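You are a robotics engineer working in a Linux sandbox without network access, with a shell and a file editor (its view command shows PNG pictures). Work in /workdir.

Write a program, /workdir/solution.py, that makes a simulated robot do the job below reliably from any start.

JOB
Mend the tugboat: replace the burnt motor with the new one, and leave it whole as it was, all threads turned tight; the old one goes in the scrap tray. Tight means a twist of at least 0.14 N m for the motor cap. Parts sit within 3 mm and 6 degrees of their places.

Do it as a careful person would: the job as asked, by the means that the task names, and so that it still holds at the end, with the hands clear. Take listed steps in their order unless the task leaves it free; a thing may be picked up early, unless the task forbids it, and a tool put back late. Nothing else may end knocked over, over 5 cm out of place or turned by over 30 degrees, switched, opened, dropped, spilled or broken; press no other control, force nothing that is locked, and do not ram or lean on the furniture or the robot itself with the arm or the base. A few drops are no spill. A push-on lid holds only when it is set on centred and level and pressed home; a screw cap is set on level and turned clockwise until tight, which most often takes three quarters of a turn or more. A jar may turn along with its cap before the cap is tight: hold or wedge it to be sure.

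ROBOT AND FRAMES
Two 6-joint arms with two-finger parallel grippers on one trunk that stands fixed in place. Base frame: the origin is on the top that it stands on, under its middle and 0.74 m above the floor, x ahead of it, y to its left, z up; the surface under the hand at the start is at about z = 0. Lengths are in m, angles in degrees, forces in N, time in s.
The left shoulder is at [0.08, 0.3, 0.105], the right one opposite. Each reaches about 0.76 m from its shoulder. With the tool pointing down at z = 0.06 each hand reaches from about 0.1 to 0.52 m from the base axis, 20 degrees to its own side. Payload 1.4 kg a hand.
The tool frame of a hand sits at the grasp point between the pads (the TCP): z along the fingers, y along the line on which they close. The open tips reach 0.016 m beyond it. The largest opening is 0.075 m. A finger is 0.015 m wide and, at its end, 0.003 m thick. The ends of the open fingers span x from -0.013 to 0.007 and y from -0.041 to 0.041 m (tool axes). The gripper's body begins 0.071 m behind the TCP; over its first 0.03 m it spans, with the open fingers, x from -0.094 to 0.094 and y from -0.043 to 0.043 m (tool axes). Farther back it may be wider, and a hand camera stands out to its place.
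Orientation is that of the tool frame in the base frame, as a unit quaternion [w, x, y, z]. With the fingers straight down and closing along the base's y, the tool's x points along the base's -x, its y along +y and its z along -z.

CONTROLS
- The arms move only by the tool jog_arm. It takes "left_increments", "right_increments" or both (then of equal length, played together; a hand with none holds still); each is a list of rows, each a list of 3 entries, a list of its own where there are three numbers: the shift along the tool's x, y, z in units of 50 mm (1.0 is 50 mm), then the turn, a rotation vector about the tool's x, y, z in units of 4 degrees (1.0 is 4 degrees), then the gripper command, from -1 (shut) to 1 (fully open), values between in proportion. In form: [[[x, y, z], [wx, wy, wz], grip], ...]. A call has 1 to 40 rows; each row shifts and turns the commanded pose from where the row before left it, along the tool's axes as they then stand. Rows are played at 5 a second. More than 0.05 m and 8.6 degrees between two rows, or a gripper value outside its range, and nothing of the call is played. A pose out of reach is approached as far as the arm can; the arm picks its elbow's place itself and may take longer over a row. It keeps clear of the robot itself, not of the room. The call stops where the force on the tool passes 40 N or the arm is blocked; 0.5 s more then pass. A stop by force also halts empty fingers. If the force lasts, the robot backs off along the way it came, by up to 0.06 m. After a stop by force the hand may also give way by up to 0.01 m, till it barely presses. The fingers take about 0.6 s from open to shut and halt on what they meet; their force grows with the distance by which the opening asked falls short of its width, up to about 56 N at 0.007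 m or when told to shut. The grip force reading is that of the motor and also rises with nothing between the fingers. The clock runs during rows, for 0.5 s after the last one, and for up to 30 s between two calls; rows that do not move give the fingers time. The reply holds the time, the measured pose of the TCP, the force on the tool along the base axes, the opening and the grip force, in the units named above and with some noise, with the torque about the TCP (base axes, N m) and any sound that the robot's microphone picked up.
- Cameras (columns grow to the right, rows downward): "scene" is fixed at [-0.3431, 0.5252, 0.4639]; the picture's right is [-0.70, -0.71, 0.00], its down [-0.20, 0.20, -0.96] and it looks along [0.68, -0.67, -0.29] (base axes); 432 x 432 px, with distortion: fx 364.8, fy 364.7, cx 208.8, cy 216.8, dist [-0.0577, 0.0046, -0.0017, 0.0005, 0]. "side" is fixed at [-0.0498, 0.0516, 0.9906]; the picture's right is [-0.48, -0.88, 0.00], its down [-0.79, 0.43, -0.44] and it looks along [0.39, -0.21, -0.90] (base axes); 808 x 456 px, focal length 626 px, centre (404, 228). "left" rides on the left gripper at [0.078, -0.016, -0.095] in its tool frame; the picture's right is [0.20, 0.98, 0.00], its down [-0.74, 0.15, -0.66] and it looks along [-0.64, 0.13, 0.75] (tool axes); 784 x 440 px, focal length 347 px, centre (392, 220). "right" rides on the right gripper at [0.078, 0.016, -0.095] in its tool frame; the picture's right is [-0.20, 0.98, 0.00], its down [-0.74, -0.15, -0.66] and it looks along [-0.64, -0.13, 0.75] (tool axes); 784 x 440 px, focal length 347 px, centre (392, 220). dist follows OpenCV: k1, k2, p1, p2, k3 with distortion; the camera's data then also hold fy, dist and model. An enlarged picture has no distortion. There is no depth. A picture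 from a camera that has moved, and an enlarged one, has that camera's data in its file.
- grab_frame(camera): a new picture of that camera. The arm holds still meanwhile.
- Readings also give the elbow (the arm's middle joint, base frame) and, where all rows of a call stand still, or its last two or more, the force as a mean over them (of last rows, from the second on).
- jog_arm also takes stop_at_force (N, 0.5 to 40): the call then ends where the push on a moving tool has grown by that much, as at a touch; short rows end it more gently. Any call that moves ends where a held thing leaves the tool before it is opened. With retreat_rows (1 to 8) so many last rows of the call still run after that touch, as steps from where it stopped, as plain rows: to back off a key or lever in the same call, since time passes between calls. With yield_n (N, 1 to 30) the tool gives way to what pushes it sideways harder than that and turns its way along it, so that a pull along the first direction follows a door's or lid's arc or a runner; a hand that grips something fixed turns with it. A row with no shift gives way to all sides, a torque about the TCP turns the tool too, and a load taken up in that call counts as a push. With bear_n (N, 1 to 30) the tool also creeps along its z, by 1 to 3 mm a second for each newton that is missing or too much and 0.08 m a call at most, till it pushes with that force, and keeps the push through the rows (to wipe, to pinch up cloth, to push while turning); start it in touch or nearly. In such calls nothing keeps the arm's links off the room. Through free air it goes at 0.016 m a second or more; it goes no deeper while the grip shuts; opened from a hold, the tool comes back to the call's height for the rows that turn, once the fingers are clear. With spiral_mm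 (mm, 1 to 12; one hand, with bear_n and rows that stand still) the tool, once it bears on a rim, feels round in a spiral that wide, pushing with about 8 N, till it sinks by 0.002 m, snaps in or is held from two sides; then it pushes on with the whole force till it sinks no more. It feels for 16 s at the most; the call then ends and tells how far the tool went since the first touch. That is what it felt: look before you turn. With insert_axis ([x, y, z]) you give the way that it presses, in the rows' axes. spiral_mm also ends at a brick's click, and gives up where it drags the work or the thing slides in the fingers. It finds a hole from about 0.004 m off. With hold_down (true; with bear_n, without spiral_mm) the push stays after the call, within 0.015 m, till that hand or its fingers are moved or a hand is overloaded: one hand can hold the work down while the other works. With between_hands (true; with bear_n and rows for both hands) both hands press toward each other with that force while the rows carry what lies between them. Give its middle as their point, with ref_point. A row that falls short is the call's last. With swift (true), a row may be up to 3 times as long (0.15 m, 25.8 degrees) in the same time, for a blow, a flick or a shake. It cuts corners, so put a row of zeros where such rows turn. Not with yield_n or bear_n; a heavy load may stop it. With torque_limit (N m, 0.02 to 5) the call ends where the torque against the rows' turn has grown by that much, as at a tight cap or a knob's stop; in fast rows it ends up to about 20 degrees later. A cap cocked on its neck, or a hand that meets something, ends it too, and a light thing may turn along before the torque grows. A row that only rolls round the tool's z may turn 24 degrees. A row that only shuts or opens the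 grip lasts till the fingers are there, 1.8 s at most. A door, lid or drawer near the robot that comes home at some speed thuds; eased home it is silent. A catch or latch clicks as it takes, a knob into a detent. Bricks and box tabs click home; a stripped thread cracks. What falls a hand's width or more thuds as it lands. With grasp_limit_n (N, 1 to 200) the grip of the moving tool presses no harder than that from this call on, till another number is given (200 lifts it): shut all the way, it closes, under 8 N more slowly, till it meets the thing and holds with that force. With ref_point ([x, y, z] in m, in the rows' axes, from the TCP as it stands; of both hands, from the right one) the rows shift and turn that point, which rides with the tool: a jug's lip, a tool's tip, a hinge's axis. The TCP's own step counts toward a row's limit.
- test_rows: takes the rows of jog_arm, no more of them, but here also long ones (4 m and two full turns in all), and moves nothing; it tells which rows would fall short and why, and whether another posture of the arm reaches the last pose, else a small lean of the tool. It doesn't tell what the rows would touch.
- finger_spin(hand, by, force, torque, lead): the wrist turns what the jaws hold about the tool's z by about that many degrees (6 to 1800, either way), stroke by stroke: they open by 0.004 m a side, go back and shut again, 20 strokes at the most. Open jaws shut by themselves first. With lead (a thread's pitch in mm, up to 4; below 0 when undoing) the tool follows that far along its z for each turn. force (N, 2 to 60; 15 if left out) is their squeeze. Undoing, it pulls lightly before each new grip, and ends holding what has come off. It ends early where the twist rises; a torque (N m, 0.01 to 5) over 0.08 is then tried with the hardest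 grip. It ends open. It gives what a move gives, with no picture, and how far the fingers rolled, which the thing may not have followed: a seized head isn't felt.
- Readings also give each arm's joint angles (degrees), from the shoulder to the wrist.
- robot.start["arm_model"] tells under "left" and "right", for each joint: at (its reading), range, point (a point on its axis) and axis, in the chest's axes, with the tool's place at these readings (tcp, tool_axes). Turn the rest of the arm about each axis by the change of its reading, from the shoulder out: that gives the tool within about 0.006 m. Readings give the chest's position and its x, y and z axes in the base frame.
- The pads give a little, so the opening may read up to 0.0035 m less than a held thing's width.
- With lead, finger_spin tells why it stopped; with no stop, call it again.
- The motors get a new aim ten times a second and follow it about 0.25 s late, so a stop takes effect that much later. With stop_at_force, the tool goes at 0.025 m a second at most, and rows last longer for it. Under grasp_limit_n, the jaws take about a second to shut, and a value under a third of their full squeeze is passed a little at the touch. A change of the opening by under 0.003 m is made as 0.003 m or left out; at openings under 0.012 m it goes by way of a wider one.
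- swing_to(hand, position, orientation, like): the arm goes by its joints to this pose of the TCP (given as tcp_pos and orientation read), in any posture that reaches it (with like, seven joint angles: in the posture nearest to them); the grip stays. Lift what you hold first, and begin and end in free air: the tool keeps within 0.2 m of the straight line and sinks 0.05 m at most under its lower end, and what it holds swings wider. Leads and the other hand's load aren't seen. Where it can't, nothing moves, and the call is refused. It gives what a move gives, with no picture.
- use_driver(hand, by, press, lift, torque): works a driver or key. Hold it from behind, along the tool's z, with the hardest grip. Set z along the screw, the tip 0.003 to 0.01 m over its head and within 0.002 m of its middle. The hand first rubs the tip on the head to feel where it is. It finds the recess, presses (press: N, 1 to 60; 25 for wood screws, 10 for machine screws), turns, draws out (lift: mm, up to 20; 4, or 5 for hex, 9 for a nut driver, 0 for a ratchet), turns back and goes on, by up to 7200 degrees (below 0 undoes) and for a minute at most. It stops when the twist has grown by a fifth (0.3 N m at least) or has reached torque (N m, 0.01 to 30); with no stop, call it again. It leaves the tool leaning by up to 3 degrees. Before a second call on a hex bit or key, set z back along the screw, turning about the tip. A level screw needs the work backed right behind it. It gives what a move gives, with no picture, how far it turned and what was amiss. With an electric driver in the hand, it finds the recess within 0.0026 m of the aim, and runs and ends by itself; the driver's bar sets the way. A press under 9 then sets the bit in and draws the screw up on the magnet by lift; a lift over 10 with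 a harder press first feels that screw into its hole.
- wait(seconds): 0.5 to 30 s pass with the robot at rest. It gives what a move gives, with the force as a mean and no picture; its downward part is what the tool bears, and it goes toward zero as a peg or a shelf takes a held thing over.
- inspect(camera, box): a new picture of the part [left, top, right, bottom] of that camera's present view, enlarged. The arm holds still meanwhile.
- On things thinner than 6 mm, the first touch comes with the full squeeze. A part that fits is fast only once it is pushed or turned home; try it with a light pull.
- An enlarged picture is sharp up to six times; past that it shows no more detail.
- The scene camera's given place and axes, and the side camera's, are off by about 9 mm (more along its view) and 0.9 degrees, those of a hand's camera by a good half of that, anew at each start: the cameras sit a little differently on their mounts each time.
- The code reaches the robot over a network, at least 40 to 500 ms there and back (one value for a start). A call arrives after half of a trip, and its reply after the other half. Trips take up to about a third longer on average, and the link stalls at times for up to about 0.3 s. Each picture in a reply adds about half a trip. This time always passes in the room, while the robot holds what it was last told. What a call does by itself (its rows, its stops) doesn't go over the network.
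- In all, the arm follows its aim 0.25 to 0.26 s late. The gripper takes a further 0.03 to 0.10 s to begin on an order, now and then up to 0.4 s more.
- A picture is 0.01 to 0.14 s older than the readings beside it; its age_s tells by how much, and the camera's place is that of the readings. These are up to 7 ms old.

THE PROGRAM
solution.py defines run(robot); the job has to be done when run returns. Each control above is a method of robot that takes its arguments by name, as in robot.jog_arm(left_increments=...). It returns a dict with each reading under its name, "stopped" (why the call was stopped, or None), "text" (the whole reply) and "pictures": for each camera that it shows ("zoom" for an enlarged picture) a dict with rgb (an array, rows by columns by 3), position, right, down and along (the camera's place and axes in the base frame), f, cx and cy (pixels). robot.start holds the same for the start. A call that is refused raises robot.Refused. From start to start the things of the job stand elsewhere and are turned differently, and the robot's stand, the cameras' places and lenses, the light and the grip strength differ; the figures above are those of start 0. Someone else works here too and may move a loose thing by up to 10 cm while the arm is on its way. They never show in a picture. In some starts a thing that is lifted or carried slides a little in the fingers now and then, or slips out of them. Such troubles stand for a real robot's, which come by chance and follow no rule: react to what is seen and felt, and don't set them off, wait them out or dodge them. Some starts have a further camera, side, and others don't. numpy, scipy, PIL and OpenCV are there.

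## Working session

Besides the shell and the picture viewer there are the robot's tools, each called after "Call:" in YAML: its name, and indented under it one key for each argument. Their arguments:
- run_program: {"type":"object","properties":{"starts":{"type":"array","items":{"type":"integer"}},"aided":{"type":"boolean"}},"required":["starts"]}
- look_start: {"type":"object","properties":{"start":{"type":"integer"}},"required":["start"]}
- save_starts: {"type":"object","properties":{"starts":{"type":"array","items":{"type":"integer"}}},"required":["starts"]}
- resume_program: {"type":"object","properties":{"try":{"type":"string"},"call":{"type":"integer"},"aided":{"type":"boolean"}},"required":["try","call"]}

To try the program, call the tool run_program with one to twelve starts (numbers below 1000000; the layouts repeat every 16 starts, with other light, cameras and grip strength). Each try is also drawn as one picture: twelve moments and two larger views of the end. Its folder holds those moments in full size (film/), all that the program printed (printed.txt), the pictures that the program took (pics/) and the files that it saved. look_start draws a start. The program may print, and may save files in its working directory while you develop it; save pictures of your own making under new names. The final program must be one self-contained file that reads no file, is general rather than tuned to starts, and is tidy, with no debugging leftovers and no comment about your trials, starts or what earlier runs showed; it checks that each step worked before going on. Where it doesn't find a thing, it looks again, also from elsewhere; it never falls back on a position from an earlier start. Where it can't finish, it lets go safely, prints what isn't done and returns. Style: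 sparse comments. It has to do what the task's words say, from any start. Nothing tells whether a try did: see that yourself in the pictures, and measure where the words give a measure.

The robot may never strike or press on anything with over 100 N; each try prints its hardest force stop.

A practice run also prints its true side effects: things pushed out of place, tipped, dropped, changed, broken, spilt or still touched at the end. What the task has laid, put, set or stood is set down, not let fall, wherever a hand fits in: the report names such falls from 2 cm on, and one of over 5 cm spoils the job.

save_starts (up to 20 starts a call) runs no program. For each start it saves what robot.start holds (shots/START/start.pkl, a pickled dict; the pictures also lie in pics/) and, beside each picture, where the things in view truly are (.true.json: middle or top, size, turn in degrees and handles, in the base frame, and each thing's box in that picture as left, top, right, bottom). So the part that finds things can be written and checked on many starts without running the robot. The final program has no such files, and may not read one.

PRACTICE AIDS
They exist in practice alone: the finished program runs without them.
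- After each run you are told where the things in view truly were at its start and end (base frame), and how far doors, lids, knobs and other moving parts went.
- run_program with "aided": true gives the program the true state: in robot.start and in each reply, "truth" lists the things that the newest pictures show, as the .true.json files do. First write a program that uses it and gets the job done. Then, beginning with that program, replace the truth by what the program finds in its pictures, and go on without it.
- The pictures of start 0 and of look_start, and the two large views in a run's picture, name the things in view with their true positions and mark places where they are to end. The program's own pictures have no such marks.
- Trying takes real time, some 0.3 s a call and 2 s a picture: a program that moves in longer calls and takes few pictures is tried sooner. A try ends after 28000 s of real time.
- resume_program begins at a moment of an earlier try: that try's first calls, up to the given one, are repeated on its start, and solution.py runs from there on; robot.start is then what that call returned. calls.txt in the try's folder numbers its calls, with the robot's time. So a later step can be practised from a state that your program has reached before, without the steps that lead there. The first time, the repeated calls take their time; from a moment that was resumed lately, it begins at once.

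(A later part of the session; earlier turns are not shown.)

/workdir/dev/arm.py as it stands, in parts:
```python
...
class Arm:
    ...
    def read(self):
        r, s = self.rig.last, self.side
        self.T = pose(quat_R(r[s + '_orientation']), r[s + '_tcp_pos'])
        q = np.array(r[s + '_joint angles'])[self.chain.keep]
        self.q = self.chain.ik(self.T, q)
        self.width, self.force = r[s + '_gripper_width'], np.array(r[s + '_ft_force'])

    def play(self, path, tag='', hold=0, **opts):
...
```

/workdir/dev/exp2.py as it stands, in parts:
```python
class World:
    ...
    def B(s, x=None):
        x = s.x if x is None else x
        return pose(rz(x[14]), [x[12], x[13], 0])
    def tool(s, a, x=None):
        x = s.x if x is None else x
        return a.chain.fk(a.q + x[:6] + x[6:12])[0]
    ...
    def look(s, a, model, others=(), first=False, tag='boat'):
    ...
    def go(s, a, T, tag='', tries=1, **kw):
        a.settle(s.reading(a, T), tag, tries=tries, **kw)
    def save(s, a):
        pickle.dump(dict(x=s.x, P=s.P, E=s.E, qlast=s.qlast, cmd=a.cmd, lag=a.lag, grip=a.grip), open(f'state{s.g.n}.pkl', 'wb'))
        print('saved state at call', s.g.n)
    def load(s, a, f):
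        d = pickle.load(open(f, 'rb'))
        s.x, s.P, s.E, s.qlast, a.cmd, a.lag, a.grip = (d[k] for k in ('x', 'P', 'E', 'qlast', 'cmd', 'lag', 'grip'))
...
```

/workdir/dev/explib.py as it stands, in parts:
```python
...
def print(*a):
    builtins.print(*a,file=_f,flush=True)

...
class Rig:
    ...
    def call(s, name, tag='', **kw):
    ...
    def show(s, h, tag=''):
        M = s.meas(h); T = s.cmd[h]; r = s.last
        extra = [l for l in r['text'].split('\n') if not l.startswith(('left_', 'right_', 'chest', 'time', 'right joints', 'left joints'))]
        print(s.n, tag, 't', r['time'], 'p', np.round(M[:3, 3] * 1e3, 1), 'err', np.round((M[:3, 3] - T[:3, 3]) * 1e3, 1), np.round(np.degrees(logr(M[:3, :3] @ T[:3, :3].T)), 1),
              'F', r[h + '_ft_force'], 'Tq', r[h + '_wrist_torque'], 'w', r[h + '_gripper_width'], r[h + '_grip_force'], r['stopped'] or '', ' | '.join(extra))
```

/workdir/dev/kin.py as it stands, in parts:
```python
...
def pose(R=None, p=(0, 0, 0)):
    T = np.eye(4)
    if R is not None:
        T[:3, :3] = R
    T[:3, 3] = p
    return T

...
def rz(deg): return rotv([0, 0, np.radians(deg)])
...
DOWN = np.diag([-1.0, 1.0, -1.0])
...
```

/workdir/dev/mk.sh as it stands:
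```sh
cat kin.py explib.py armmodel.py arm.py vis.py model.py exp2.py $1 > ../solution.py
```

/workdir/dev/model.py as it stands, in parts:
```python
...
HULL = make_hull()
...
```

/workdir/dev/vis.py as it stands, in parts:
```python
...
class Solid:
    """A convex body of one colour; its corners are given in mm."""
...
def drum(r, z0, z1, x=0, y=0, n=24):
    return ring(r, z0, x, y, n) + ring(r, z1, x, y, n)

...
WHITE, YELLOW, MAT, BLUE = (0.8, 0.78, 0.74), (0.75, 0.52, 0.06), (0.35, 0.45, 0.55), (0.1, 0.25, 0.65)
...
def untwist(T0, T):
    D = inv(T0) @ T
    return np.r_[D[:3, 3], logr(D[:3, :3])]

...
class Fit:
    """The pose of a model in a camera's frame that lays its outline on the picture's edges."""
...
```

```bash
cd /workdir/dev; cat exp2.py e5.py e6.py dbg.py sh.py; cat ../runs/010_start1/calls.txt; ls ../runs/010_start1 ../runs/010_start1/pics
```

```text
class World:
    def __init__(s, g, boat):
        s.g = g
        s.x = np.zeros(15); s.x[12:] = boat
        s.P = np.diag([2.0**2] * 6 + [0.3**2] * 6 + [0.01**2, 0.01**2, 3.0**2])
        s.qlast = None; s.eyes = []; s.E = None
    def B(s, x=None):
        x = s.x if x is None else x
        return pose(rz(x[14]), [x[12], x[13], 0])
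    def tool(s, a, x=None):
        x = s.x if x is None else x
        return a.chain.fk(a.q + x[:6] + x[6:12])[0]
    def reading(s, a, T):
        q = a.chain.ik(T, a.q)
        return a.chain.fk(q - s.x[:6] - s.x[6:12])[0]
    def view(s, a, tag='v', box=None):
        r = s.g.call('grab_frame', tag, camera=a.side) if box is None else s.g.call('inspect', tag, camera=a.side, box=box)
        s.g.log[-1]['state'] = dict(x=s.x.copy(), E=s.E, q=a.q.copy())
        v = View(list(r['pictures'].values())[0])
        if s.E is not None:
            v.solids = [(x, inv(s.E)) for x in fingers(a.width, 1.0) + [PALM]]
        return v
    def eye(s, a):
        v = s.view(a, 'eye'); T0 = inv(nominal_eye(a.side))
        f = Fit(v, fingers(a.width), T0, [0.005] * 3 + [0.006] * 3, reaches=(16, 12, 8, 5, 3, 2), others=lambda T: [(PALM, T)], ground=(.6, .6, .6))
        s.E = inv(f.T); print('eye', round(f.share, 2), (untwist(T0, f.T) * 1e3).round(1))
    def look(s, a, model, others=(), first=False, tag='boat'):
        v = s.view(a, tag)
        pred = lambda x: inv(s.tool(a, x) @ s.E) @ s.B(x)
        if s.qlast is not None:
            rho = np.exp(-np.linalg.norm((a.q - s.qlast) * [1, 1, 1, 1, 1, 0.3]) / 40)
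            F = np.diag([1] * 6 + [rho] * 6 + [1] * 3)
            s.x = F @ s.x; s.P = F @ s.P @ F + np.diag([0] * 6 + [0.09 * (1 - rho**2) + 0.1**2] * 6 + [0] * 3)
        s.qlast = a.q.copy()
        T0 = pred(s.x)
        v.solids = v.solids + list(others)
        f = Fit(v, model, T0, [0.02] * 3 + [0.08] * 3, start=slide(v, model, T0) if first else None, reaches=(14, 10, 6, 3, 2) if first else (10, 6, 3, 2))
        before = s.tool(a)
        if f.share > 0.4:
            x0 = s.x.copy()
            for _ in range(3):
                r = untwist(f.T, pred(s.x))
                J = np.array([(untwist(f.T, pred(s.x + 1e-4 * e)) - r) / 1e-4 for e in np.eye(15)]).T
                Pi = np.linalg.inv(s.P); H = J.T @ f.info @ J
                s.x = s.x - np.linalg.solve(H + Pi, J.T @ f.info @ r + Pi @ (s.x - x0))
            s.P = np.linalg.inv(H + Pi)
        now = s.tool(a)
        print('look', round(f.share, 2), f.count, 'innov', ((now[:3, 3] - before[:3, 3]) * 1e3).round(1), np.degrees(logr(now[:3, :3] @ before[:3, :3].T)).round(1), 'tool in boat', ((inv(s.B()) @ now)[:3, 3] * 1e3).round(1))
        return v, f
    def go(s, a, T, tag='', tries=1, **kw):
        a.settle(s.reading(a, T), tag, tries=tries, **kw)
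    def save(s, a):
        pickle.dump(dict(x=s.x, P=s.P, E=s.E, qlast=s.qlast, cmd=a.cmd, lag=a.lag, grip=a.grip), open(f'state{s.g.n}.pkl', 'wb'))
        print('saved state at call', s.g.n)
    def load(s, a, f):
        d = pickle.load(open(f, 'rb'))
        s.x, s.P, s.E, s.qlast, a.cmd, a.lag, a.grip = (d[k] for k in ('x', 'P', 'E', 'qlast', 'cmd', 'lag', 'grip'))
def run(robot):
    import traceback
    try: main(robot)
    except Exception: print(traceback.format_exc())
def main(robot):
    g = Rig(robot); h='right'; a = Arm(g, h); w = World(g, [0.297, -0.11, -90])
    a.move(pose(DOWN, [0.33, -0.31, 0.14]), 'up')
    a.move(pose(rz(-20)@DOWN, [0.28, -0.31, 0.14]), 'plain', hold=3); w.eye(a)
    for k,(yaw,p) in enumerate([(0,[0.26,-0.16,0.15]),(90,[0.297,-0.17,0.145]),(90,[0.297,-0.12,0.145])]):
        w.go(a,pose(rz(yaw)@DOWN,p),'v',hold=3); w.look(a,HULL+CABIN,first=k==0)
    G = lambda z, x=0.004: w.B() @ pose(rz(180) @ DOWN, [x, 0, z])
    w.go(a, G(0.115), 'pre', tries=2); w.look(a,HULL+CABIN)
    w.go(a, G(0.09), 'at', step=0.01, tries=2); w.look(a,HULL+CABIN)
    w.go(a, G(0.085), 'at', step=0.01, tries=2); w.look(a,HULL+CABIN)
    a.grip=-1; a.play([],hold=6); g.show(h,'grip'); w.look(a,HULL+CABIN); w.save(a)
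    for i in range(14):
        r=g.call('jog_arm', right_increments=[[[0,0,-0.08],[0,0,0],-1]]*1+[[[0,0,0],[0,0,0],-1]]*2); a.read(); g.show(h,'pull')
        g.cmd[h]=g.cmd[h]@pose(None,[0,0,-0.004]); a.cmd=a.chain.ik(g.cmd[h],a.cmd)
        if i%3==2: w.view(a,'pull')
    w.save(a)
def main(robot):
    g = Rig(robot); h='right'; a = Arm(g, h); w = World(g, [0.297, -0.11, -90])
    w.load(a,'/workdir/runs/009_start1/state38.pkl')
    w.go(a, pose(rz(90)@DOWN,[0.297,-0.113,0.145]),'up')
    w.go(a, pose(rz(90)@DOWN,[0.2,-0.25,0.13]),'over')
    w.go(a, pose(rz(90)@DOWN,[0.2,-0.25,0.05]),'down',tries=2)
    w.go(a, pose(rz(90)@DOWN,[0.2,-0.25,0.039]),'down',step=0.003,stop_at_force=4); g.show(h); print(w.tool(a)[:3,3])
    a.grip=1; a.play([],hold=4); g.show(h)
    a.cmd=a.q.copy()
    w.go(a, pose(rz(90)@DOWN,[0.2,-0.25,0.13]),'up',hold=3); w.view(a,'cabin')
    for yaw,lean,p in [(90,0,[0.297,-0.16,0.13]),(45,0,[0.28,-0.13,0.12]),(0,0,[0.27,-0.11,0.11]),(0,20,[0.28,-0.11,0.11]),(-60,0,[0.28,-0.08,0.12])]:
        az=np.arctan2(p[1]+0.3,p[0]-0.06)
        w.go(a,pose(rotv(np.radians(lean)*np.array([np.sin(az),-np.cos(az),0]))@rz(yaw)@DOWN,p),'v',hold=3); v,f=w.look(a,HULL,tag='cap')
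        u=v.pixels(apply(f.T,[0,0,0.06])); u=np.clip(u,[140,79],[644,360]); w.view(a,'capz',[u[0]-140,u[1]-79,u[0]+140,u[1]+79])
    w.save(a)
    print(g.last.get('truth'))
import json,pickle,glob,os
exec(open('/workdir/dev/kin.py').read()); exec(open('/workdir/dev/vis.py').read()); exec(open('/workdir/dev/model.py').read())
from PIL import Image
def quat_R(q): return Rot.from_quat([q[1], q[2], q[3], q[0]]).as_matrix()
def load_run(d):
    log=pickle.load(open(d+'/log.pkl','rb'))
    files=sorted(f for f in glob.glob(d+'/pics/*.png') if not os.path.basename(f).startswith('000'))
    out=[];last=None
    k=0
    for l in log:
        if 'left_tcp_pos' in l['r']: last=l['r']
        for c,p in l['r']['pictures'].items():
            p=dict(p); p['rgb']=np.array(Image.open(files[k]).convert('RGB')); p['file']=files[k]; k+=1
            out.append((l,last,p))
    return log,out
def tcp(r,h): return pose(quat_R(r[h+'_orientation']),r[h+'_tcp_pos'])
def draw(view,fits,scale=1,gain=True):
    a=view.img/np.percentile(view.img,99)
    o=(np.clip(a,0,1)**0.8*255).astype('uint8')
    o=cv2.resize(o,None,fx=scale,fy=scale,interpolation=cv2.INTER_CUBIC)
    for f in fits:
        if not hasattr(f,'edge'): continue
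        uv=view.pixels(apply(f.T,f.edge.p))
        for p,g in zip(uv,f.good):
            cv2.circle(o,tuple(((p+0.5)*scale*16-8).astype(int)),16,(0,255,0) if g else (255,0,255),-1,cv2.LINE_AA,4)
    return o
def wire(o,view,scene,scale=1,col=(0,255,255)):
    for s,T in scene:
        P=apply(T,s.v)
        if P[:,2].min()<0.001: continue
        hull=cv2.convexHull(((view.pixels(P)+0.5)*scale).astype('f4'))
        cv2.polylines(o,[(hull*16).astype('i4')],True,col,1,cv2.LINE_AA,4)
def sheet(ims,cols,out='/tmp/a.png'):
    h=max(i.shape[0] for i in ims);w=max(i.shape[1] for i in ims)
    M=np.zeros((h*((len(ims)+cols-1)//cols),w*cols,3),'uint8')
    for k,i in enumerate(ims): M[h*(k//cols):h*(k//cols)+i.shape[0],w*(k%cols):w*(k%cols)+i.shape[1]]=i
    Image.fromarray(M).save(out)
np.set_printoptions(precision=2,suppress=True,linewidth=160)
import sys
exec(open('/workdir/dev/dbg.py').read())
cols=int(sys.argv[1]);sc=float(sys.argv[2]);ims=[]
for f in sys.argv[3:]:
    a=np.array(Image.open(f).convert('RGB'))/255.
    a=(np.clip(a/np.percentile(a,99.5),0,1)**0.85*255).astype('uint8')
    ims.append(cv2.resize(a,None,fx=sc,fy=sc,interpolation=cv2.INTER_AREA))
sheet(ims,cols)
1 1.7 s jog_arm
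2 3.7 s jog_arm
3 4.0 s grab_frame
4 6.8 s jog_arm
5 7.0 s grab_frame
6 11.5 s jog_arm
7 11.8 s grab_frame
8 13.9 s jog_arm
9 14.1 s grab_frame
10 15.9 s jog_arm
11 17.3 s jog_arm
12 17.6 s grab_frame
13 19.6 s jog_arm
14 21.0 s jog_arm
15 21.3 s grab_frame
16 23.0 s jog_arm
17 24.4 s jog_arm
18 24.6 s grab_frame
19 27.1 s jog_arm
20 27.4 s grab_frame
21 29.0 s jog_arm
22 30.4 s jog_arm
23 31.8 s jog_arm
24 32.0 s grab_frame
25 33.6 s jog_arm
26 35.0 s jog_arm
27 36.4 s jog_arm
28 36.6 s grab_frame
29 38.1 s jog_arm
30 39.5 s jog_arm
31 40.9 s jog_arm
32 41.2 s grab_frame
33 42.7 s jog_arm
34 44.1 s jog_arm
35 45.5 s jog_arm
36 45.7 s grab_frame
37 47.3 s jog_arm
38 48.6 s jog_arm
39 50.0 s jog_arm
40 52.4 s jog_arm
41 54.2 s jog_arm
42 55.6 s jog_arm
43 57.6 s jog_arm
44 59.4 s jog_arm
45 61.4 s jog_arm
46 61.6 s grab_frame
47 64.2 s jog_arm
48 64.5 s grab_frame
49 65.0 s inspect
50 67.9 s jog_arm
51 68.2 s grab_frame
52 68.7 s inspect
53 71.7 s jog_arm
54 72.0 s grab_frame
55 72.5 s inspect
56 74.8 s jog_arm
57 75.1 s grab_frame
58 75.6 s inspect
59 79.4 s jog_arm
60 79.6 s grab_frame
61 80.1 s inspect
../runs/010_start1:
calls.txt
film
film.png
log.pkl
out.txt
pics
printed.txt
solution.py
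state23.pkl

../runs/010_start1/pics:
057_right.json
057_right.png
060_right.json
060_right.png
061_zoom.json
061_zoom.png
063_right.json
063_right.png
064_zoom.json
064_zoom.png
067_right.json
067_right.png
068_zoom.json
068_zoom.png
070_right.json
070_right.png
071_zoom.json
071_zoom.png
074_right.json
074_right.png
075_zoom.json
075_zoom.png
```

```bash
cd /workdir; python3 dev/sh.py 2 1 runs/010_start1/pics/{060_right,061_zoom,067_right,068_zoom,074_right,075_zoom}.png; cat runs/010_start1/out.txt; cat dev/ba.py; cat dev/t10.py
```

```text
1 up  F [-4.  -5.7 -5.6] err [ 0.3  0.8 -0.4] [ 0.2 -0.1 -0.1]
2 over  F [1.5 2.  2.2] err [-1.4 -1.9  1.3] [ 0.2 -0.5  0.2]
3 down  F [-1.3  0.   2.9] err [-0.6  1.2 -1. ] [-0.1  0.3  0.1]
4 down  F [3.1 3.8 2.2] err [-1.2  0.6 -0.1] [-0.   0.   0.2]
5 down stopped in row 5 (right hand): the force on the tool changed by as much as was asked; the commanded pose now lies on the row's line, as far along as the tool got F [-0.2  0.4  1.4] err [-1.8  0.2  2.9] [-0.2  0.2  0.2]
5  t 57.6 p [ 198.9 -245.    40.9] err [-0.9 -0.1  8.8] [-0.6 -0.5  0.1] F [-0.2, 0.4, 1.4] Tq [0.03, 0.02, -0.01] w 0.0521 51.7 stopped in row 5 (right hand): the force on the tool changed by as much as was asked; the commanded pose now lies on the row's line, as far along as the tool got stopped in row 5 (right hand): the force on the tool changed by as much as was asked; the commanded pose now lies on the row's line, as far along as the tool got
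[ 0.19829014 -0.24982516  0.04191314]
6  t 59.4 p [ 198.9 -245.    40.9] err [-0.9 -0.1  8.8] [-0.6 -0.5  0.1] F [0.3, 0.9, 0.3] Tq [0.0, 0.0, 0.02] w 0.0749 0.1  
7 up  F [-3.1  0.3 -4.5] err [ 1.5 -1.1  1. ] [-0.  -0.1 -0.3]
9 v  F [-4.5 -5.4 -4.1] err [-1.  -3.8  1.2] [ 0.1  0.1 -0.2]
look 0.95 283 innov [ 0.5 -0.   0.4] [ 0.1 -0.2 -0.1] tool in boat [ 52.4   1.3 131.8]
12 v  F [-4.3 -3.9 -2.6] err [2.4 0.2 0.9] [ 0.2 -0.2  0.1]
look 0.9 342 innov [-2.3 -1.5  0.7] [-0.1  0.4  0. ] tool in boat [ 19.1 -13.4 121.6]
15 v  F [6.  5.6 3.2] err [ 0.5 -0.1 -2.9] [-0.2  0.5  0.1]
look 0.66 273 innov [-2.5  0.1  0.2] [0.1 1.2 0.1] tool in boat [ -2.7 -23.2 107.3]
18 v  F [5.2 4.4 3.1] err [-0.3 -0.4 -0.3] [-0.1  0.1 -0. ]
look 0.81 292 innov [-0.4 -1.7  0.2] [-0.3 -0.5  0.7] tool in boat [ -1.8 -12.4 110.2]
21 v  F [-5.4 -5.4 -4.3] err [ 1.2 -0.5 -0.3] [ 0.  -0.5  0. ]
look 0.93 253 innov [ 1.  -0.9 -0.3] [-0.1 -0.  -0.4] tool in boat [-32.5  -8.7 119.1]
saved state at call 23
[{'name': 'new motor', 'centre': [0.138, -0.001, 0.012], 'size': [0.024, 0.024, 0.035], 'yaw': -52.0, 'tilt': 90, 'foot_top_z': [-0.005, 0.028]}, {'name': 'motor cap', 'centre': [0.297, -0.11, 0.071], 'size': [0.039, 0.039, 0.029], 'yaw': -90.0, 'tilt': 0, 'foot_top_z': [0.056, 0.085]}, {'name': 'boat cabin', 'centre': [0.201, -0.244, 0.036], 'size': [0.074, 0.054, 0.072], 'yaw': -90.0, 'tilt': 0, 'foot_top_z': [0.0, 0.072]}, {'name': 'scrap tray', 'top': [0.194, -0.107, 0.004], 'size': [0.088, 0.068], 'yaw': 93.0}, {'name': 'push pin', 'centre': [0.357, 0.281, 0.017], 'size': [0.008, 0.008, 0.013], 'yaw': -90.0, 'tilt': 0, 'foot_top_z': [0.01, 0.023]}, {'name': 'push pin', 'centre': [0.357, 0.335, 0.017], 'size': [0.008, 0.008, 0.013], 'yaw': -90.0, 'tilt': 0, 'foot_top_z': [0.01, 0.023]}, {'name': 'drive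 link', 'centre': [0.324, 0.282, 0.017], 'size': [0.028, 0.019, 0.003], 'yaw': -90.0, 'tilt': 0, 'foot_top_z': [0.015, 0.018]}, {'name': 'link stand', 'centre': [0.337, 0.308, 0.009], 'size': [0.104, 0.068, 0.018], 'yaw': -90.0, 'tilt': 0, 'foot_top_z': [0.0, 0.018]}, {'name': 'drive link', 'centre': [0.324, 0.336, 0.017], 'size': [0.028, 0.019, 0.003], 'yaw': -90.0, 'tilt': 0, 'foot_top_z': [0.015, 0.018]}, {'name': 'scrap tray', 'centre': [0.194, -0.107, 0.011], 'size': [0.1, 0.08, 0.022], 'yaw': 93.0, 'tilt': 0, 'foot_top_z': [0.0, 0.022]}, {'name': 'drive motor', 'centre': [0.244, 0.28, 0.008], 'size': [0.02, 0.037, 0.015], 'yaw': -94.0, 'tilt': 0, 'foot_top_z': [0.0, 0.015]}, {'name': 'drive motor', 'centre': [0.244, 0.34, 0.008], 'size': [0.02, 0.037, 0.015], 'yaw': -84.0, 'tilt': 0, 'foot_top_z': [0.0, 0.015]}, {'name': 'motor stand', 'centre': [0.177, 0.05, 0.006], 'size': [0.072, 0.04, 0.012], 'yaw': -90.0, 'tilt': 0, 'foot_top_z': [0.0, 0.012]}, {'name': 'leaflet', 'centre': [0.531, 0.48, 0.133], 'size': [0.42, 0.193, 0.265], 'yaw': -90.0, 'tilt': 0, 'foot_top_z': [0.0, 0.265]}, {'name': 'leaflet', 'centre': [0.516, -0.015, 0.133], 'size': [0.42, 0.193, 0.265], 'yaw': -92.0, 'tilt': 0, 'foot_top_z': [0.0, 0.265]}, {'name': 'drive cover', 'centre': [0.167, 0.33, 0.006], 'size': [0.056, 0.037, 0.012], 'yaw': -94.0, 'tilt': 0, 'foot_top_z': [0.0, 0.013]}]
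def bundle(items, par, free, reaches=(6,4,3,2,2), sig=3.0, verbose=True, spacing=4.0):
    """items: dicts with view, make(par)->model, T, optional others(T), group (shared pose key)."""
    par=dict(par); p0=np.array([par[k] for k in free]); n=len(free)
    for reach in reaches:
        H=np.eye(n)/sig**2; g=(p0-np.array([par[k] for k in free]))/sig**2
        cache={}; back=[]; allres=[]; groups={}
        for it in items:
            mk=it['make']
            if mk not in cache:
                m=mk(par); dv=[]
                for k in free:
                    q=dict(par); q[k]+=0.05
                    dv.append([(b.v-a.v)/0.05 for a,b in zip(m,mk(q))])
                cache[mk]=(m,dv)
            m,dv=cache[mk]; v=it['view']; T=it['T']
            e=Outline(v,m,T,it.get('others',lambda T:())(T),spacing,it.get('ground'))
            rch=reach*it.get('zoom',1)
            goal,wt=match(v,e,T,rch)
            res,J=edge_terms(v,e,T,goal)
            a,b,f=e.spans[:,0].astype(int),e.spans[:,1].astype(int),e.spans[:,2]
            Jp=np.zeros((len(res),n))
            for k in np.unique(e.owner):
                i=e.owner==k
                for j in range(n):
                    d=dv[j][k]
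                    if np.abs(d).max()>0: Jp[i,j]=((d[a[i]]*(1-f[i,None])+d[b[i]]*f[i,None])*J[i,:3]).sum(1)
            w=wt/(1+(res/(0.5*rch))**2)**2
            key=it.get('group',id(it))
            if key not in groups:
                Pm=np.diag(np.asarray(it.get('spread',[0.02]*3+[0.1]*3))**-2.)
                groups[key]=[Pm.copy(),np.zeros((6,n)),-Pm@untwist(it.get('T0',T),T),[]]
            G=groups[key]
            G[0]+=J.T@(J*w[:,None]);G[1]+=J.T@(Jp*w[:,None]);G[2]+=J.T@(w*res);G[3].append(it)
            H+=Jp.T@(Jp*w[:,None]); g+=Jp.T@(w*res); allres.append(np.where(wt>0,res,9))
        for Hxx,Hxp,gx,its in groups.values():
            K=np.linalg.inv(Hxx); H-=Hxp.T@K@Hxp; g-=Hxp.T@K@gx; back.append((K,gx,Hxp,its))
        d=np.linalg.solve(H,g)
        for k,x in zip(free,d): par[k]+=x
        for K,gx,Hxp,its in back:
            for it in its: it['T']=twist(it['T'],K@(gx-Hxp@d))
        r=np.concatenate(allres)
        if verbose: print('reach',reach,'share',round((np.abs(r)<1).mean(),3),'med',round(np.median(np.abs(r)),3))
    sd=np.sqrt(np.diag(np.linalg.inv(H)))
    print(', '.join(f'{k}={par[k]:.2f}'+(f'(±{s:.1f})' if s>0.3 else '') for k,s in zip(free,sd)))
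    return par
exec(open('dbg.py').read()); __name__='x'; exec(open('t9.py').read())
from scipy.optimize import least_squares
par=json.load(open('par2.json')); par['cz0']=45.5; FP=json.load(open('fpar.json'))
model=make_boat(par)+make_cabin(par)
log,pics=load_run('../runs/008_start1'); h='right'
s=pickle.load(open('../shots/1/start.pkl','rb'))
c=Chain(s['arm_model'][h],np.array(s['chest position']))
B=pose(rz(-90),[0.297,-0.11,0])
T0=inv(EYE(h)); Ts=[]
for l,r,p in pics:
    if l['tag']!='boat': continue
    f=Fit(View(p),fingers(FP,r[h+'_gripper_width']),T0,[0.004]*3+[0.006]*3,reaches=(16,12,8,5,3,2),others=lambda T:[(block[0],T)],ground=(.6,.6,.6))
    Ts.append(untwist(T0,f.T))
print(np.median(Ts,0)*1e3,np.std(Ts,0)*1e3)
E=inv(twist(T0,np.median(Ts,0)))
obs=[]
for l,r,p in pics:
    if l['tag']!='boat': continue
    v=View(p); v.solids=[(x,inv(E)) for x in fingers(FP,r[h+'_gripper_width'])+block]
    T=inv(v.T)@B
    f=Fit(v,model,T,[0.03]*3+[0.1]*3,start=slide(v,model,T),reaches=(14,10,6,3,2))
    M=tcp(r,h); q=c.ik(M,np.array(r[h+'_joint angles'])[c.keep])
    Tt=B@inv(f.T)@inv(E)
    qt=c.ik(Tt,q); qc=c.ik(l['cmd'][h],q)
    qp=c.ik(v.T@inv(EYE(h)),q)
    print(round(f.share,2),q.round(0),'true-read',qt-q,'lag',(qc-q).round(1),'pic-read',(qp-q).round(1))
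```

View /tmp/a.png

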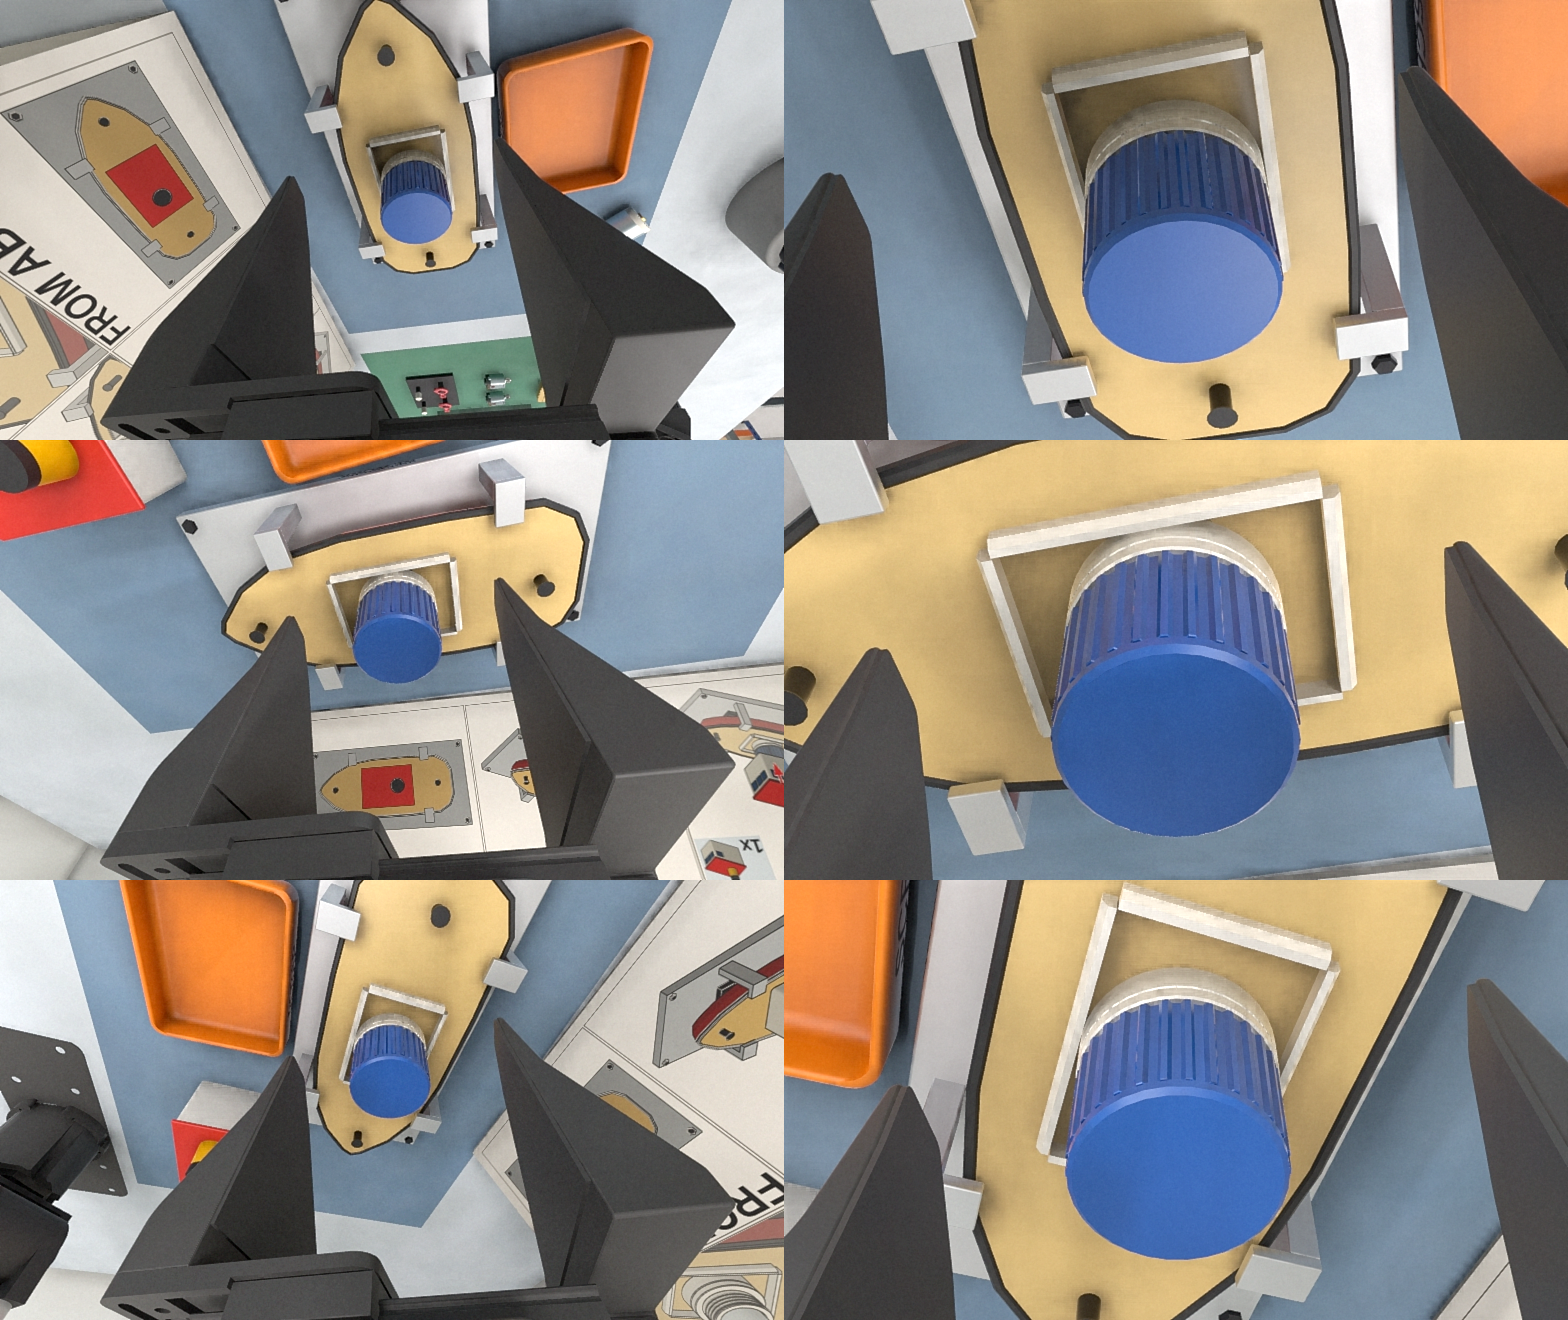

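```bash
cd /workdir/dev; cat > e7.py <<'EOF'
def main(robot):
    g = Rig(robot); h='right'; a = Arm(g, h); w = World(g, [0.297, -0.11, -90])
    w.load(a,'/workdir/runs/010_start1/state23.pkl')
    CAP=[Solid(drum(19.3,56,84,n=36),BLUE)]
    G = lambda z, yaw=0: pose(rz(yaw) @ DOWN, w.B()[:3,3]+[0, 0, z])
    w.go(a, G(0.115,20), 'pre', tries=2); w.look(a,HULL+CAP)
    w.go(a, G(0.076,20), 'at', step=0.01, tries=2); w.look(a,HULL+CAP)
    w.go(a, G(0.076,20), 'at', step=0.01, tries=2); w.look(a,HULL+CAP)
    w.save(a)
    r=g.call('finger_spin',hand=h,by=-120,force=25,lead=-3,torque=1.0); a.read(); g.show(h,'spin'); print(a.q); w.look(a,HULL)
    for i in range(3):
        r=g.call('finger_spin',hand=h,by=-180,force=25,lead=-3); a.read(); g.show(h,'spin'); print(a.q); w.look(a,HULL)
        if a.width<0.041: break
    w.save(a)
EOF
sh mk.sh e7.py
```

```text
(no output)
```

Call:
resume_program:
  try: "010_start1"
  call: 61

```text
start 1: the program ran to its end; ended at 123 s after 13 calls; force stops 0; side effects: tug cap is still touched; picture: runs/011_start1/film.png
truly, at the start (base frame, m): new motor middle [0.138, -0.001, 0.012], turned -52.0 degrees; boat cabin middle [0.297, -0.11, 0.08], turned -90.0 degrees; scrap tray top [0.194, -0.107, 0.004], turned 93.0 degrees; push pin middle [0.357, 0.281, 0.017], turned -90.0 degrees; push pin middle [0.357, 0.335, 0.017], turned -90.0 degrees; drive link middle [0.324, 0.282, 0.017], turned -90.0 degrees; link stand middle [0.337, 0.308, 0.009], turned -90.0 degrees; drive link middle [0.324, 0.336, 0.017], turned -90.0 degrees; drive motor middle [0.244, 0.28, 0.008], turned -94.0 degrees; drive motor middle [0.244, 0.34, 0.008], turned -84.0 degrees; leaflet middle [0.531, 0.48, 0.133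], turned -90.0 degrees; drive cover middle [0.167, 0.33, 0.006], turned -94.0 degrees; drive cover middle [0.167, 0.24, 0.006], turned -87.0 degrees; scrap tray middle [0.194, -0.107, 0.011], turned 93.0 degrees; leaflet middle [0.516, -0.015, 0.133], turned -92.0 degrees; motor stand middle [0.177, 0.05, 0.006], turned -90.0 degrees
truly, at the end (base frame, m): new motor middle [0.138, -0.001, 0.012], turned -52.0 degrees; motor cap middle [0.297, -0.11, 0.071], turned 26.0 degrees; boat cabin middle [0.201, -0.244, 0.036], turned -90.0 degrees; scrap tray top [0.194, -0.107, 0.004], turned 93.0 degrees; push pin middle [0.357, 0.281, 0.017], turned -90.0 degrees; push pin middle [0.357, 0.335, 0.017], turned -90.0 degrees; scrap tray middle [0.194, -0.107, 0.011], turned 93.0 degrees; drive link middle [0.324, 0.282, 0.017], turned -90.0 degrees; link stand middle [0.337, 0.308, 0.009], turned -90.0 degrees; drive link middle [0.324, 0.336, 0.017], turned -90.0 degrees; drive motor middle [0.244, 0.28, 0.008], turned -94.0 degrees; drive motor middle [0.244, 0.34, 0.008], turned -84.0 degrees; motor stand middle [0.177, 0.05, 0.006], turned -90.0 degrees; leaflet middle [0.531, 0.48, 0.133], turned -90.0 degrees; leaflet middle [0.516, -0.015, 0.133], turned -92.0 degrees; drive cover middle [0.167, 0.33, 0.006], turned -94.0 degrees
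```

```bash
cd /workdir; cat runs/011_start1/out.txt; ls runs/011_start1/pics; python3 dev/sh.py 2 1 runs/011_start1/pics/*right.png
```

```text
1 pre  F [-4.6 -4.2 -4. ] err [-0.   0.3  0.7] [0.2 0.2 0. ]
2 pre  F [6.7 4.1 3.9] err [0.4 0.3 0.4] [ 0.1 -0.2  0.1]
look 0.89 387 innov [-0.6  0.2 -0.6] [-0.1  0.2 -0.1] tool in boat [-1.100e+00 -1.000e-01  1.148e+02]
4 at  F [-1.  -0.2  3.2] err [-0.4 -0.8 -0.2] [ 0.  -0.   0.1]
5 at  F [-6.  -4.6 -2.3] err [-1.8 -0.3 -0.1] [-0.1  0.2  0.5]
look 0.78 350 innov [0.9 0.6 0.1] [ 0.2 -0.1 -0.1] tool in boat [-0.2 -0.9 76.2]
7 at  F [-5.8 -3.8 -2.1] err [-0.1 -0.5  0.3] [ 0.1  0.  -0. ]
8 at  F [-5.7 -4.9 -1.7] err [-0.9  0.8  0.3] [ 0.1  0.  -0.1]
look 0.78 348 innov [ 0.2 -0.1  0.1] [ 0.  -0.   0.2] tool in boat [-0.7 -0.7 76.3]
saved state at call 9
10 spin t 104.9 p [ 295.7 -107.4   77.1] err [-1.  -2.3  2. ] [ -0.3   0.6 115.7] F [-1.4, -1.9, -1.0] Tq [-0.02, 0.04, 0.06] w 0.0584 0.1  fingers rolled: -120.0 | strokes: 2
[ 47.47700631   8.48698884 106.44288916  65.71074146  89.86673002
 -86.87602231]
look 0.81 250 innov [-3.   0.  -1.3] [ 0.2  0.2 -0.2] tool in boat [ 0.3  0.  76.4]
12 spin t 122.3 p [ 295.1 -106.    74.6] err [-1.6 -0.9 -0.5] [  0.3   1.3 140.2] F [4.2, 6.0, 1.2] Tq [0.02, 0.0, -0.04] w 0.0399 24.3 the grip shut on nothing fingers rolled: 0.0 | strokes: 0 | stopped: the grip shut on nothing
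[  47.13887524    5.49433601  110.31258433   65.63697585   89.83419821
 -111.76915467]
look 0.71 276 innov [-0.6  0.  -0.2] [-0.1  0.   0. ] tool in boat [-1.2 -1.5 73.4]
saved state at call 13
077_zoom.json
077_zoom.png
081_right.json
081_right.png
084_right.json
084_right.png
088_right.json
088_right.png
091_right.json
091_right.png
094_right.json
094_right.png
```

View /tmp/a.png

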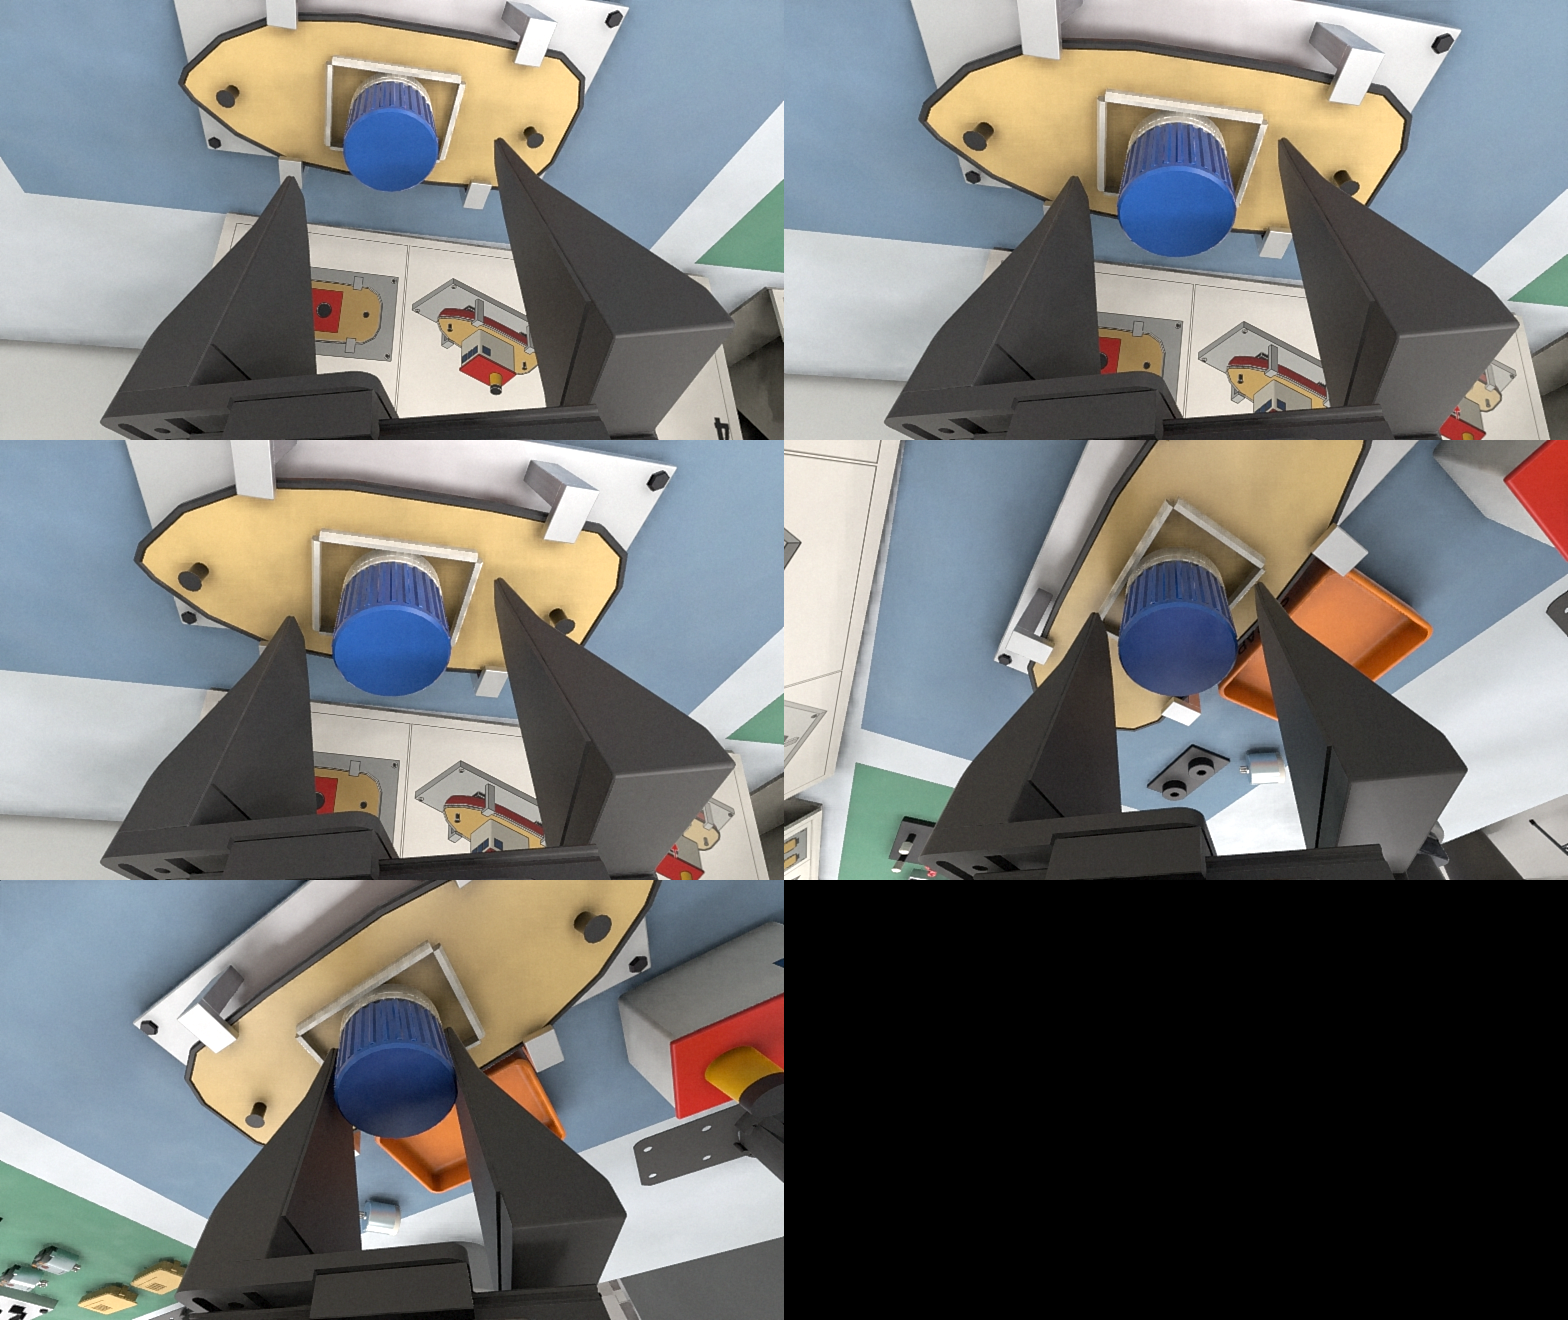

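```bash
cd /workdir/dev; cat > e8.py <<'EOF'
def tr(r,*names):
    print([(t['name'],t.get('centre'),t.get('yaw'),t.get('tilt'),t.get('foot_top_z')) for t in r.get('truth',[]) if any(n in t['name'] for n in names)])
def main(robot):
    g = Rig(robot); h='right'; a = Arm(g, h); w = World(g, [0.297, -0.11, -90])
    w.load(a,'/workdir/runs/011_start1/state9.pkl')
    np.set_printoptions(precision=2,suppress=True)
    CAP=[Solid(drum(19.3,56,84,n=36),BLUE)]
    G = lambda z, yaw=0: pose(rz(yaw) @ DOWN, w.B()[:3,3]+[0, 0, z])
    def cap(v,f):
        c=Fit(v,CAP,f.T,[0.003]*3+[0.003]*2+[1e-4],others=lambda T:[(s,f.T) for s in HULL],reaches=(8,5,3,2))
        print('cap',c.share,untwist(f.T,c.T)*1e3)
    for stroke in range(2):
        w.go(a, G(0.076,-50), 'back', tries=2); cap(*w.look(a,HULL))
        w.go(a, G(0.076,-50), 'back', tries=2); print(a.q)
        a.grip=-1; a.play([],hold=7,grasp_limit_n=25); g.show(h,'grip')
        for yaw in range(-25,151,25):
            w.go(a,G(0.076,yaw),'turn',hold=0,yield_n=30); g.show(h); 
            if yaw%50==0: cap(*w.look(a,HULL)); tr(g.log[-1]['r'],'cap')
        w.save(a)
        w.go(a,G(0.084,150),'pull',step=0.002,stop_at_force=6); g.show(h); cap(*w.look(a,HULL)); tr(g.log[-1]['r'],'cap')
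        if w.tool(a)[2,3]>0.082: break
        a.cmd=a.q.copy()
        a.grip=0.6; a.play([],hold=4)
    w.save(a)
EOF
sed -i "s/,hold=0,yield_n=30/,hold=1/" e8.py; sed -i 's/if not r\[.stopped.\] and not opts:/if not r["stopped"] and not opts and self.grip > -1:/' arm.py; sh mk.sh e8.py
```

```text
(no output)
```

Call:
resume_program:
  try: "011_start1"
  call: 70
  aided: true

```text
start 1: the program ran to its end; ended at 157 s after 28 calls; force stops 0; side effects: tug cap is still touched; picture: runs/012_start1/film.png
truly, at the start (base frame, m): new motor middle [0.138, -0.001, 0.012], turned -52.0 degrees; boat cabin middle [0.297, -0.11, 0.08], turned -90.0 degrees; scrap tray top [0.194, -0.107, 0.004], turned 93.0 degrees; push pin middle [0.357, 0.281, 0.017], turned -90.0 degrees; push pin middle [0.357, 0.335, 0.017], turned -90.0 degrees; drive link middle [0.324, 0.282, 0.017], turned -90.0 degrees; link stand middle [0.337, 0.308, 0.009], turned -90.0 degrees; drive link middle [0.324, 0.336, 0.017], turned -90.0 degrees; drive motor middle [0.244, 0.28, 0.008], turned -94.0 degrees; drive motor middle [0.244, 0.34, 0.008], turned -84.0 degrees; leaflet middle [0.531, 0.48, 0.133], turned -90.0 degrees; drive cover middle [0.167, 0.33, 0.006], turned -94.0 degrees; drive cover middle [0.167, 0.24, 0.006], turned -87.0 degrees; scrap tray middle [0.194, -0.107, 0.011], turned 93.0 degrees; leaflet middle [0.516, -0.015, 0.133], turned -92.0 degrees; motor stand middle [0.177, 0.05, 0.006], turned -90.0 degrees
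truly, at the end (base frame, m): new motor middle [0.138, -0.001, 0.012], turned -52.0 degrees; motor cap middle [0.297, -0.11, 0.072], turned 126.0 degrees; boat cabin middle [0.201, -0.244, 0.036], turned -90.0 degrees; scrap tray top [0.194, -0.107, 0.004], turned 93.0 degrees; push pin middle [0.357, 0.281, 0.017], turned -90.0 degrees; push pin middle [0.357, 0.335, 0.017], turned -90.0 degrees; scrap tray middle [0.194, -0.107, 0.011], turned 93.0 degrees; drive link middle [0.324, 0.282, 0.017], turned -90.0 degrees; link stand middle [0.337, 0.308, 0.009], turned -90.0 degrees; drive link middle [0.324, 0.336, 0.017], turned -90.0 degrees; drive motor middle [0.244, 0.28, 0.008], turned -94.0 degrees; drive motor middle [0.244, 0.34, 0.008], turned -84.0 degrees; motor stand middle [0.177, 0.05, 0.006], turned -90.0 degrees; leaflet middle [0.531, 0.48, 0.133], turned -90.0 degrees; leaflet middle [0.516, -0.015, 0.133], turned -92.0 degrees; drive cover middle [0.167, 0.33, 0.006], turned -94.0 degrees
```

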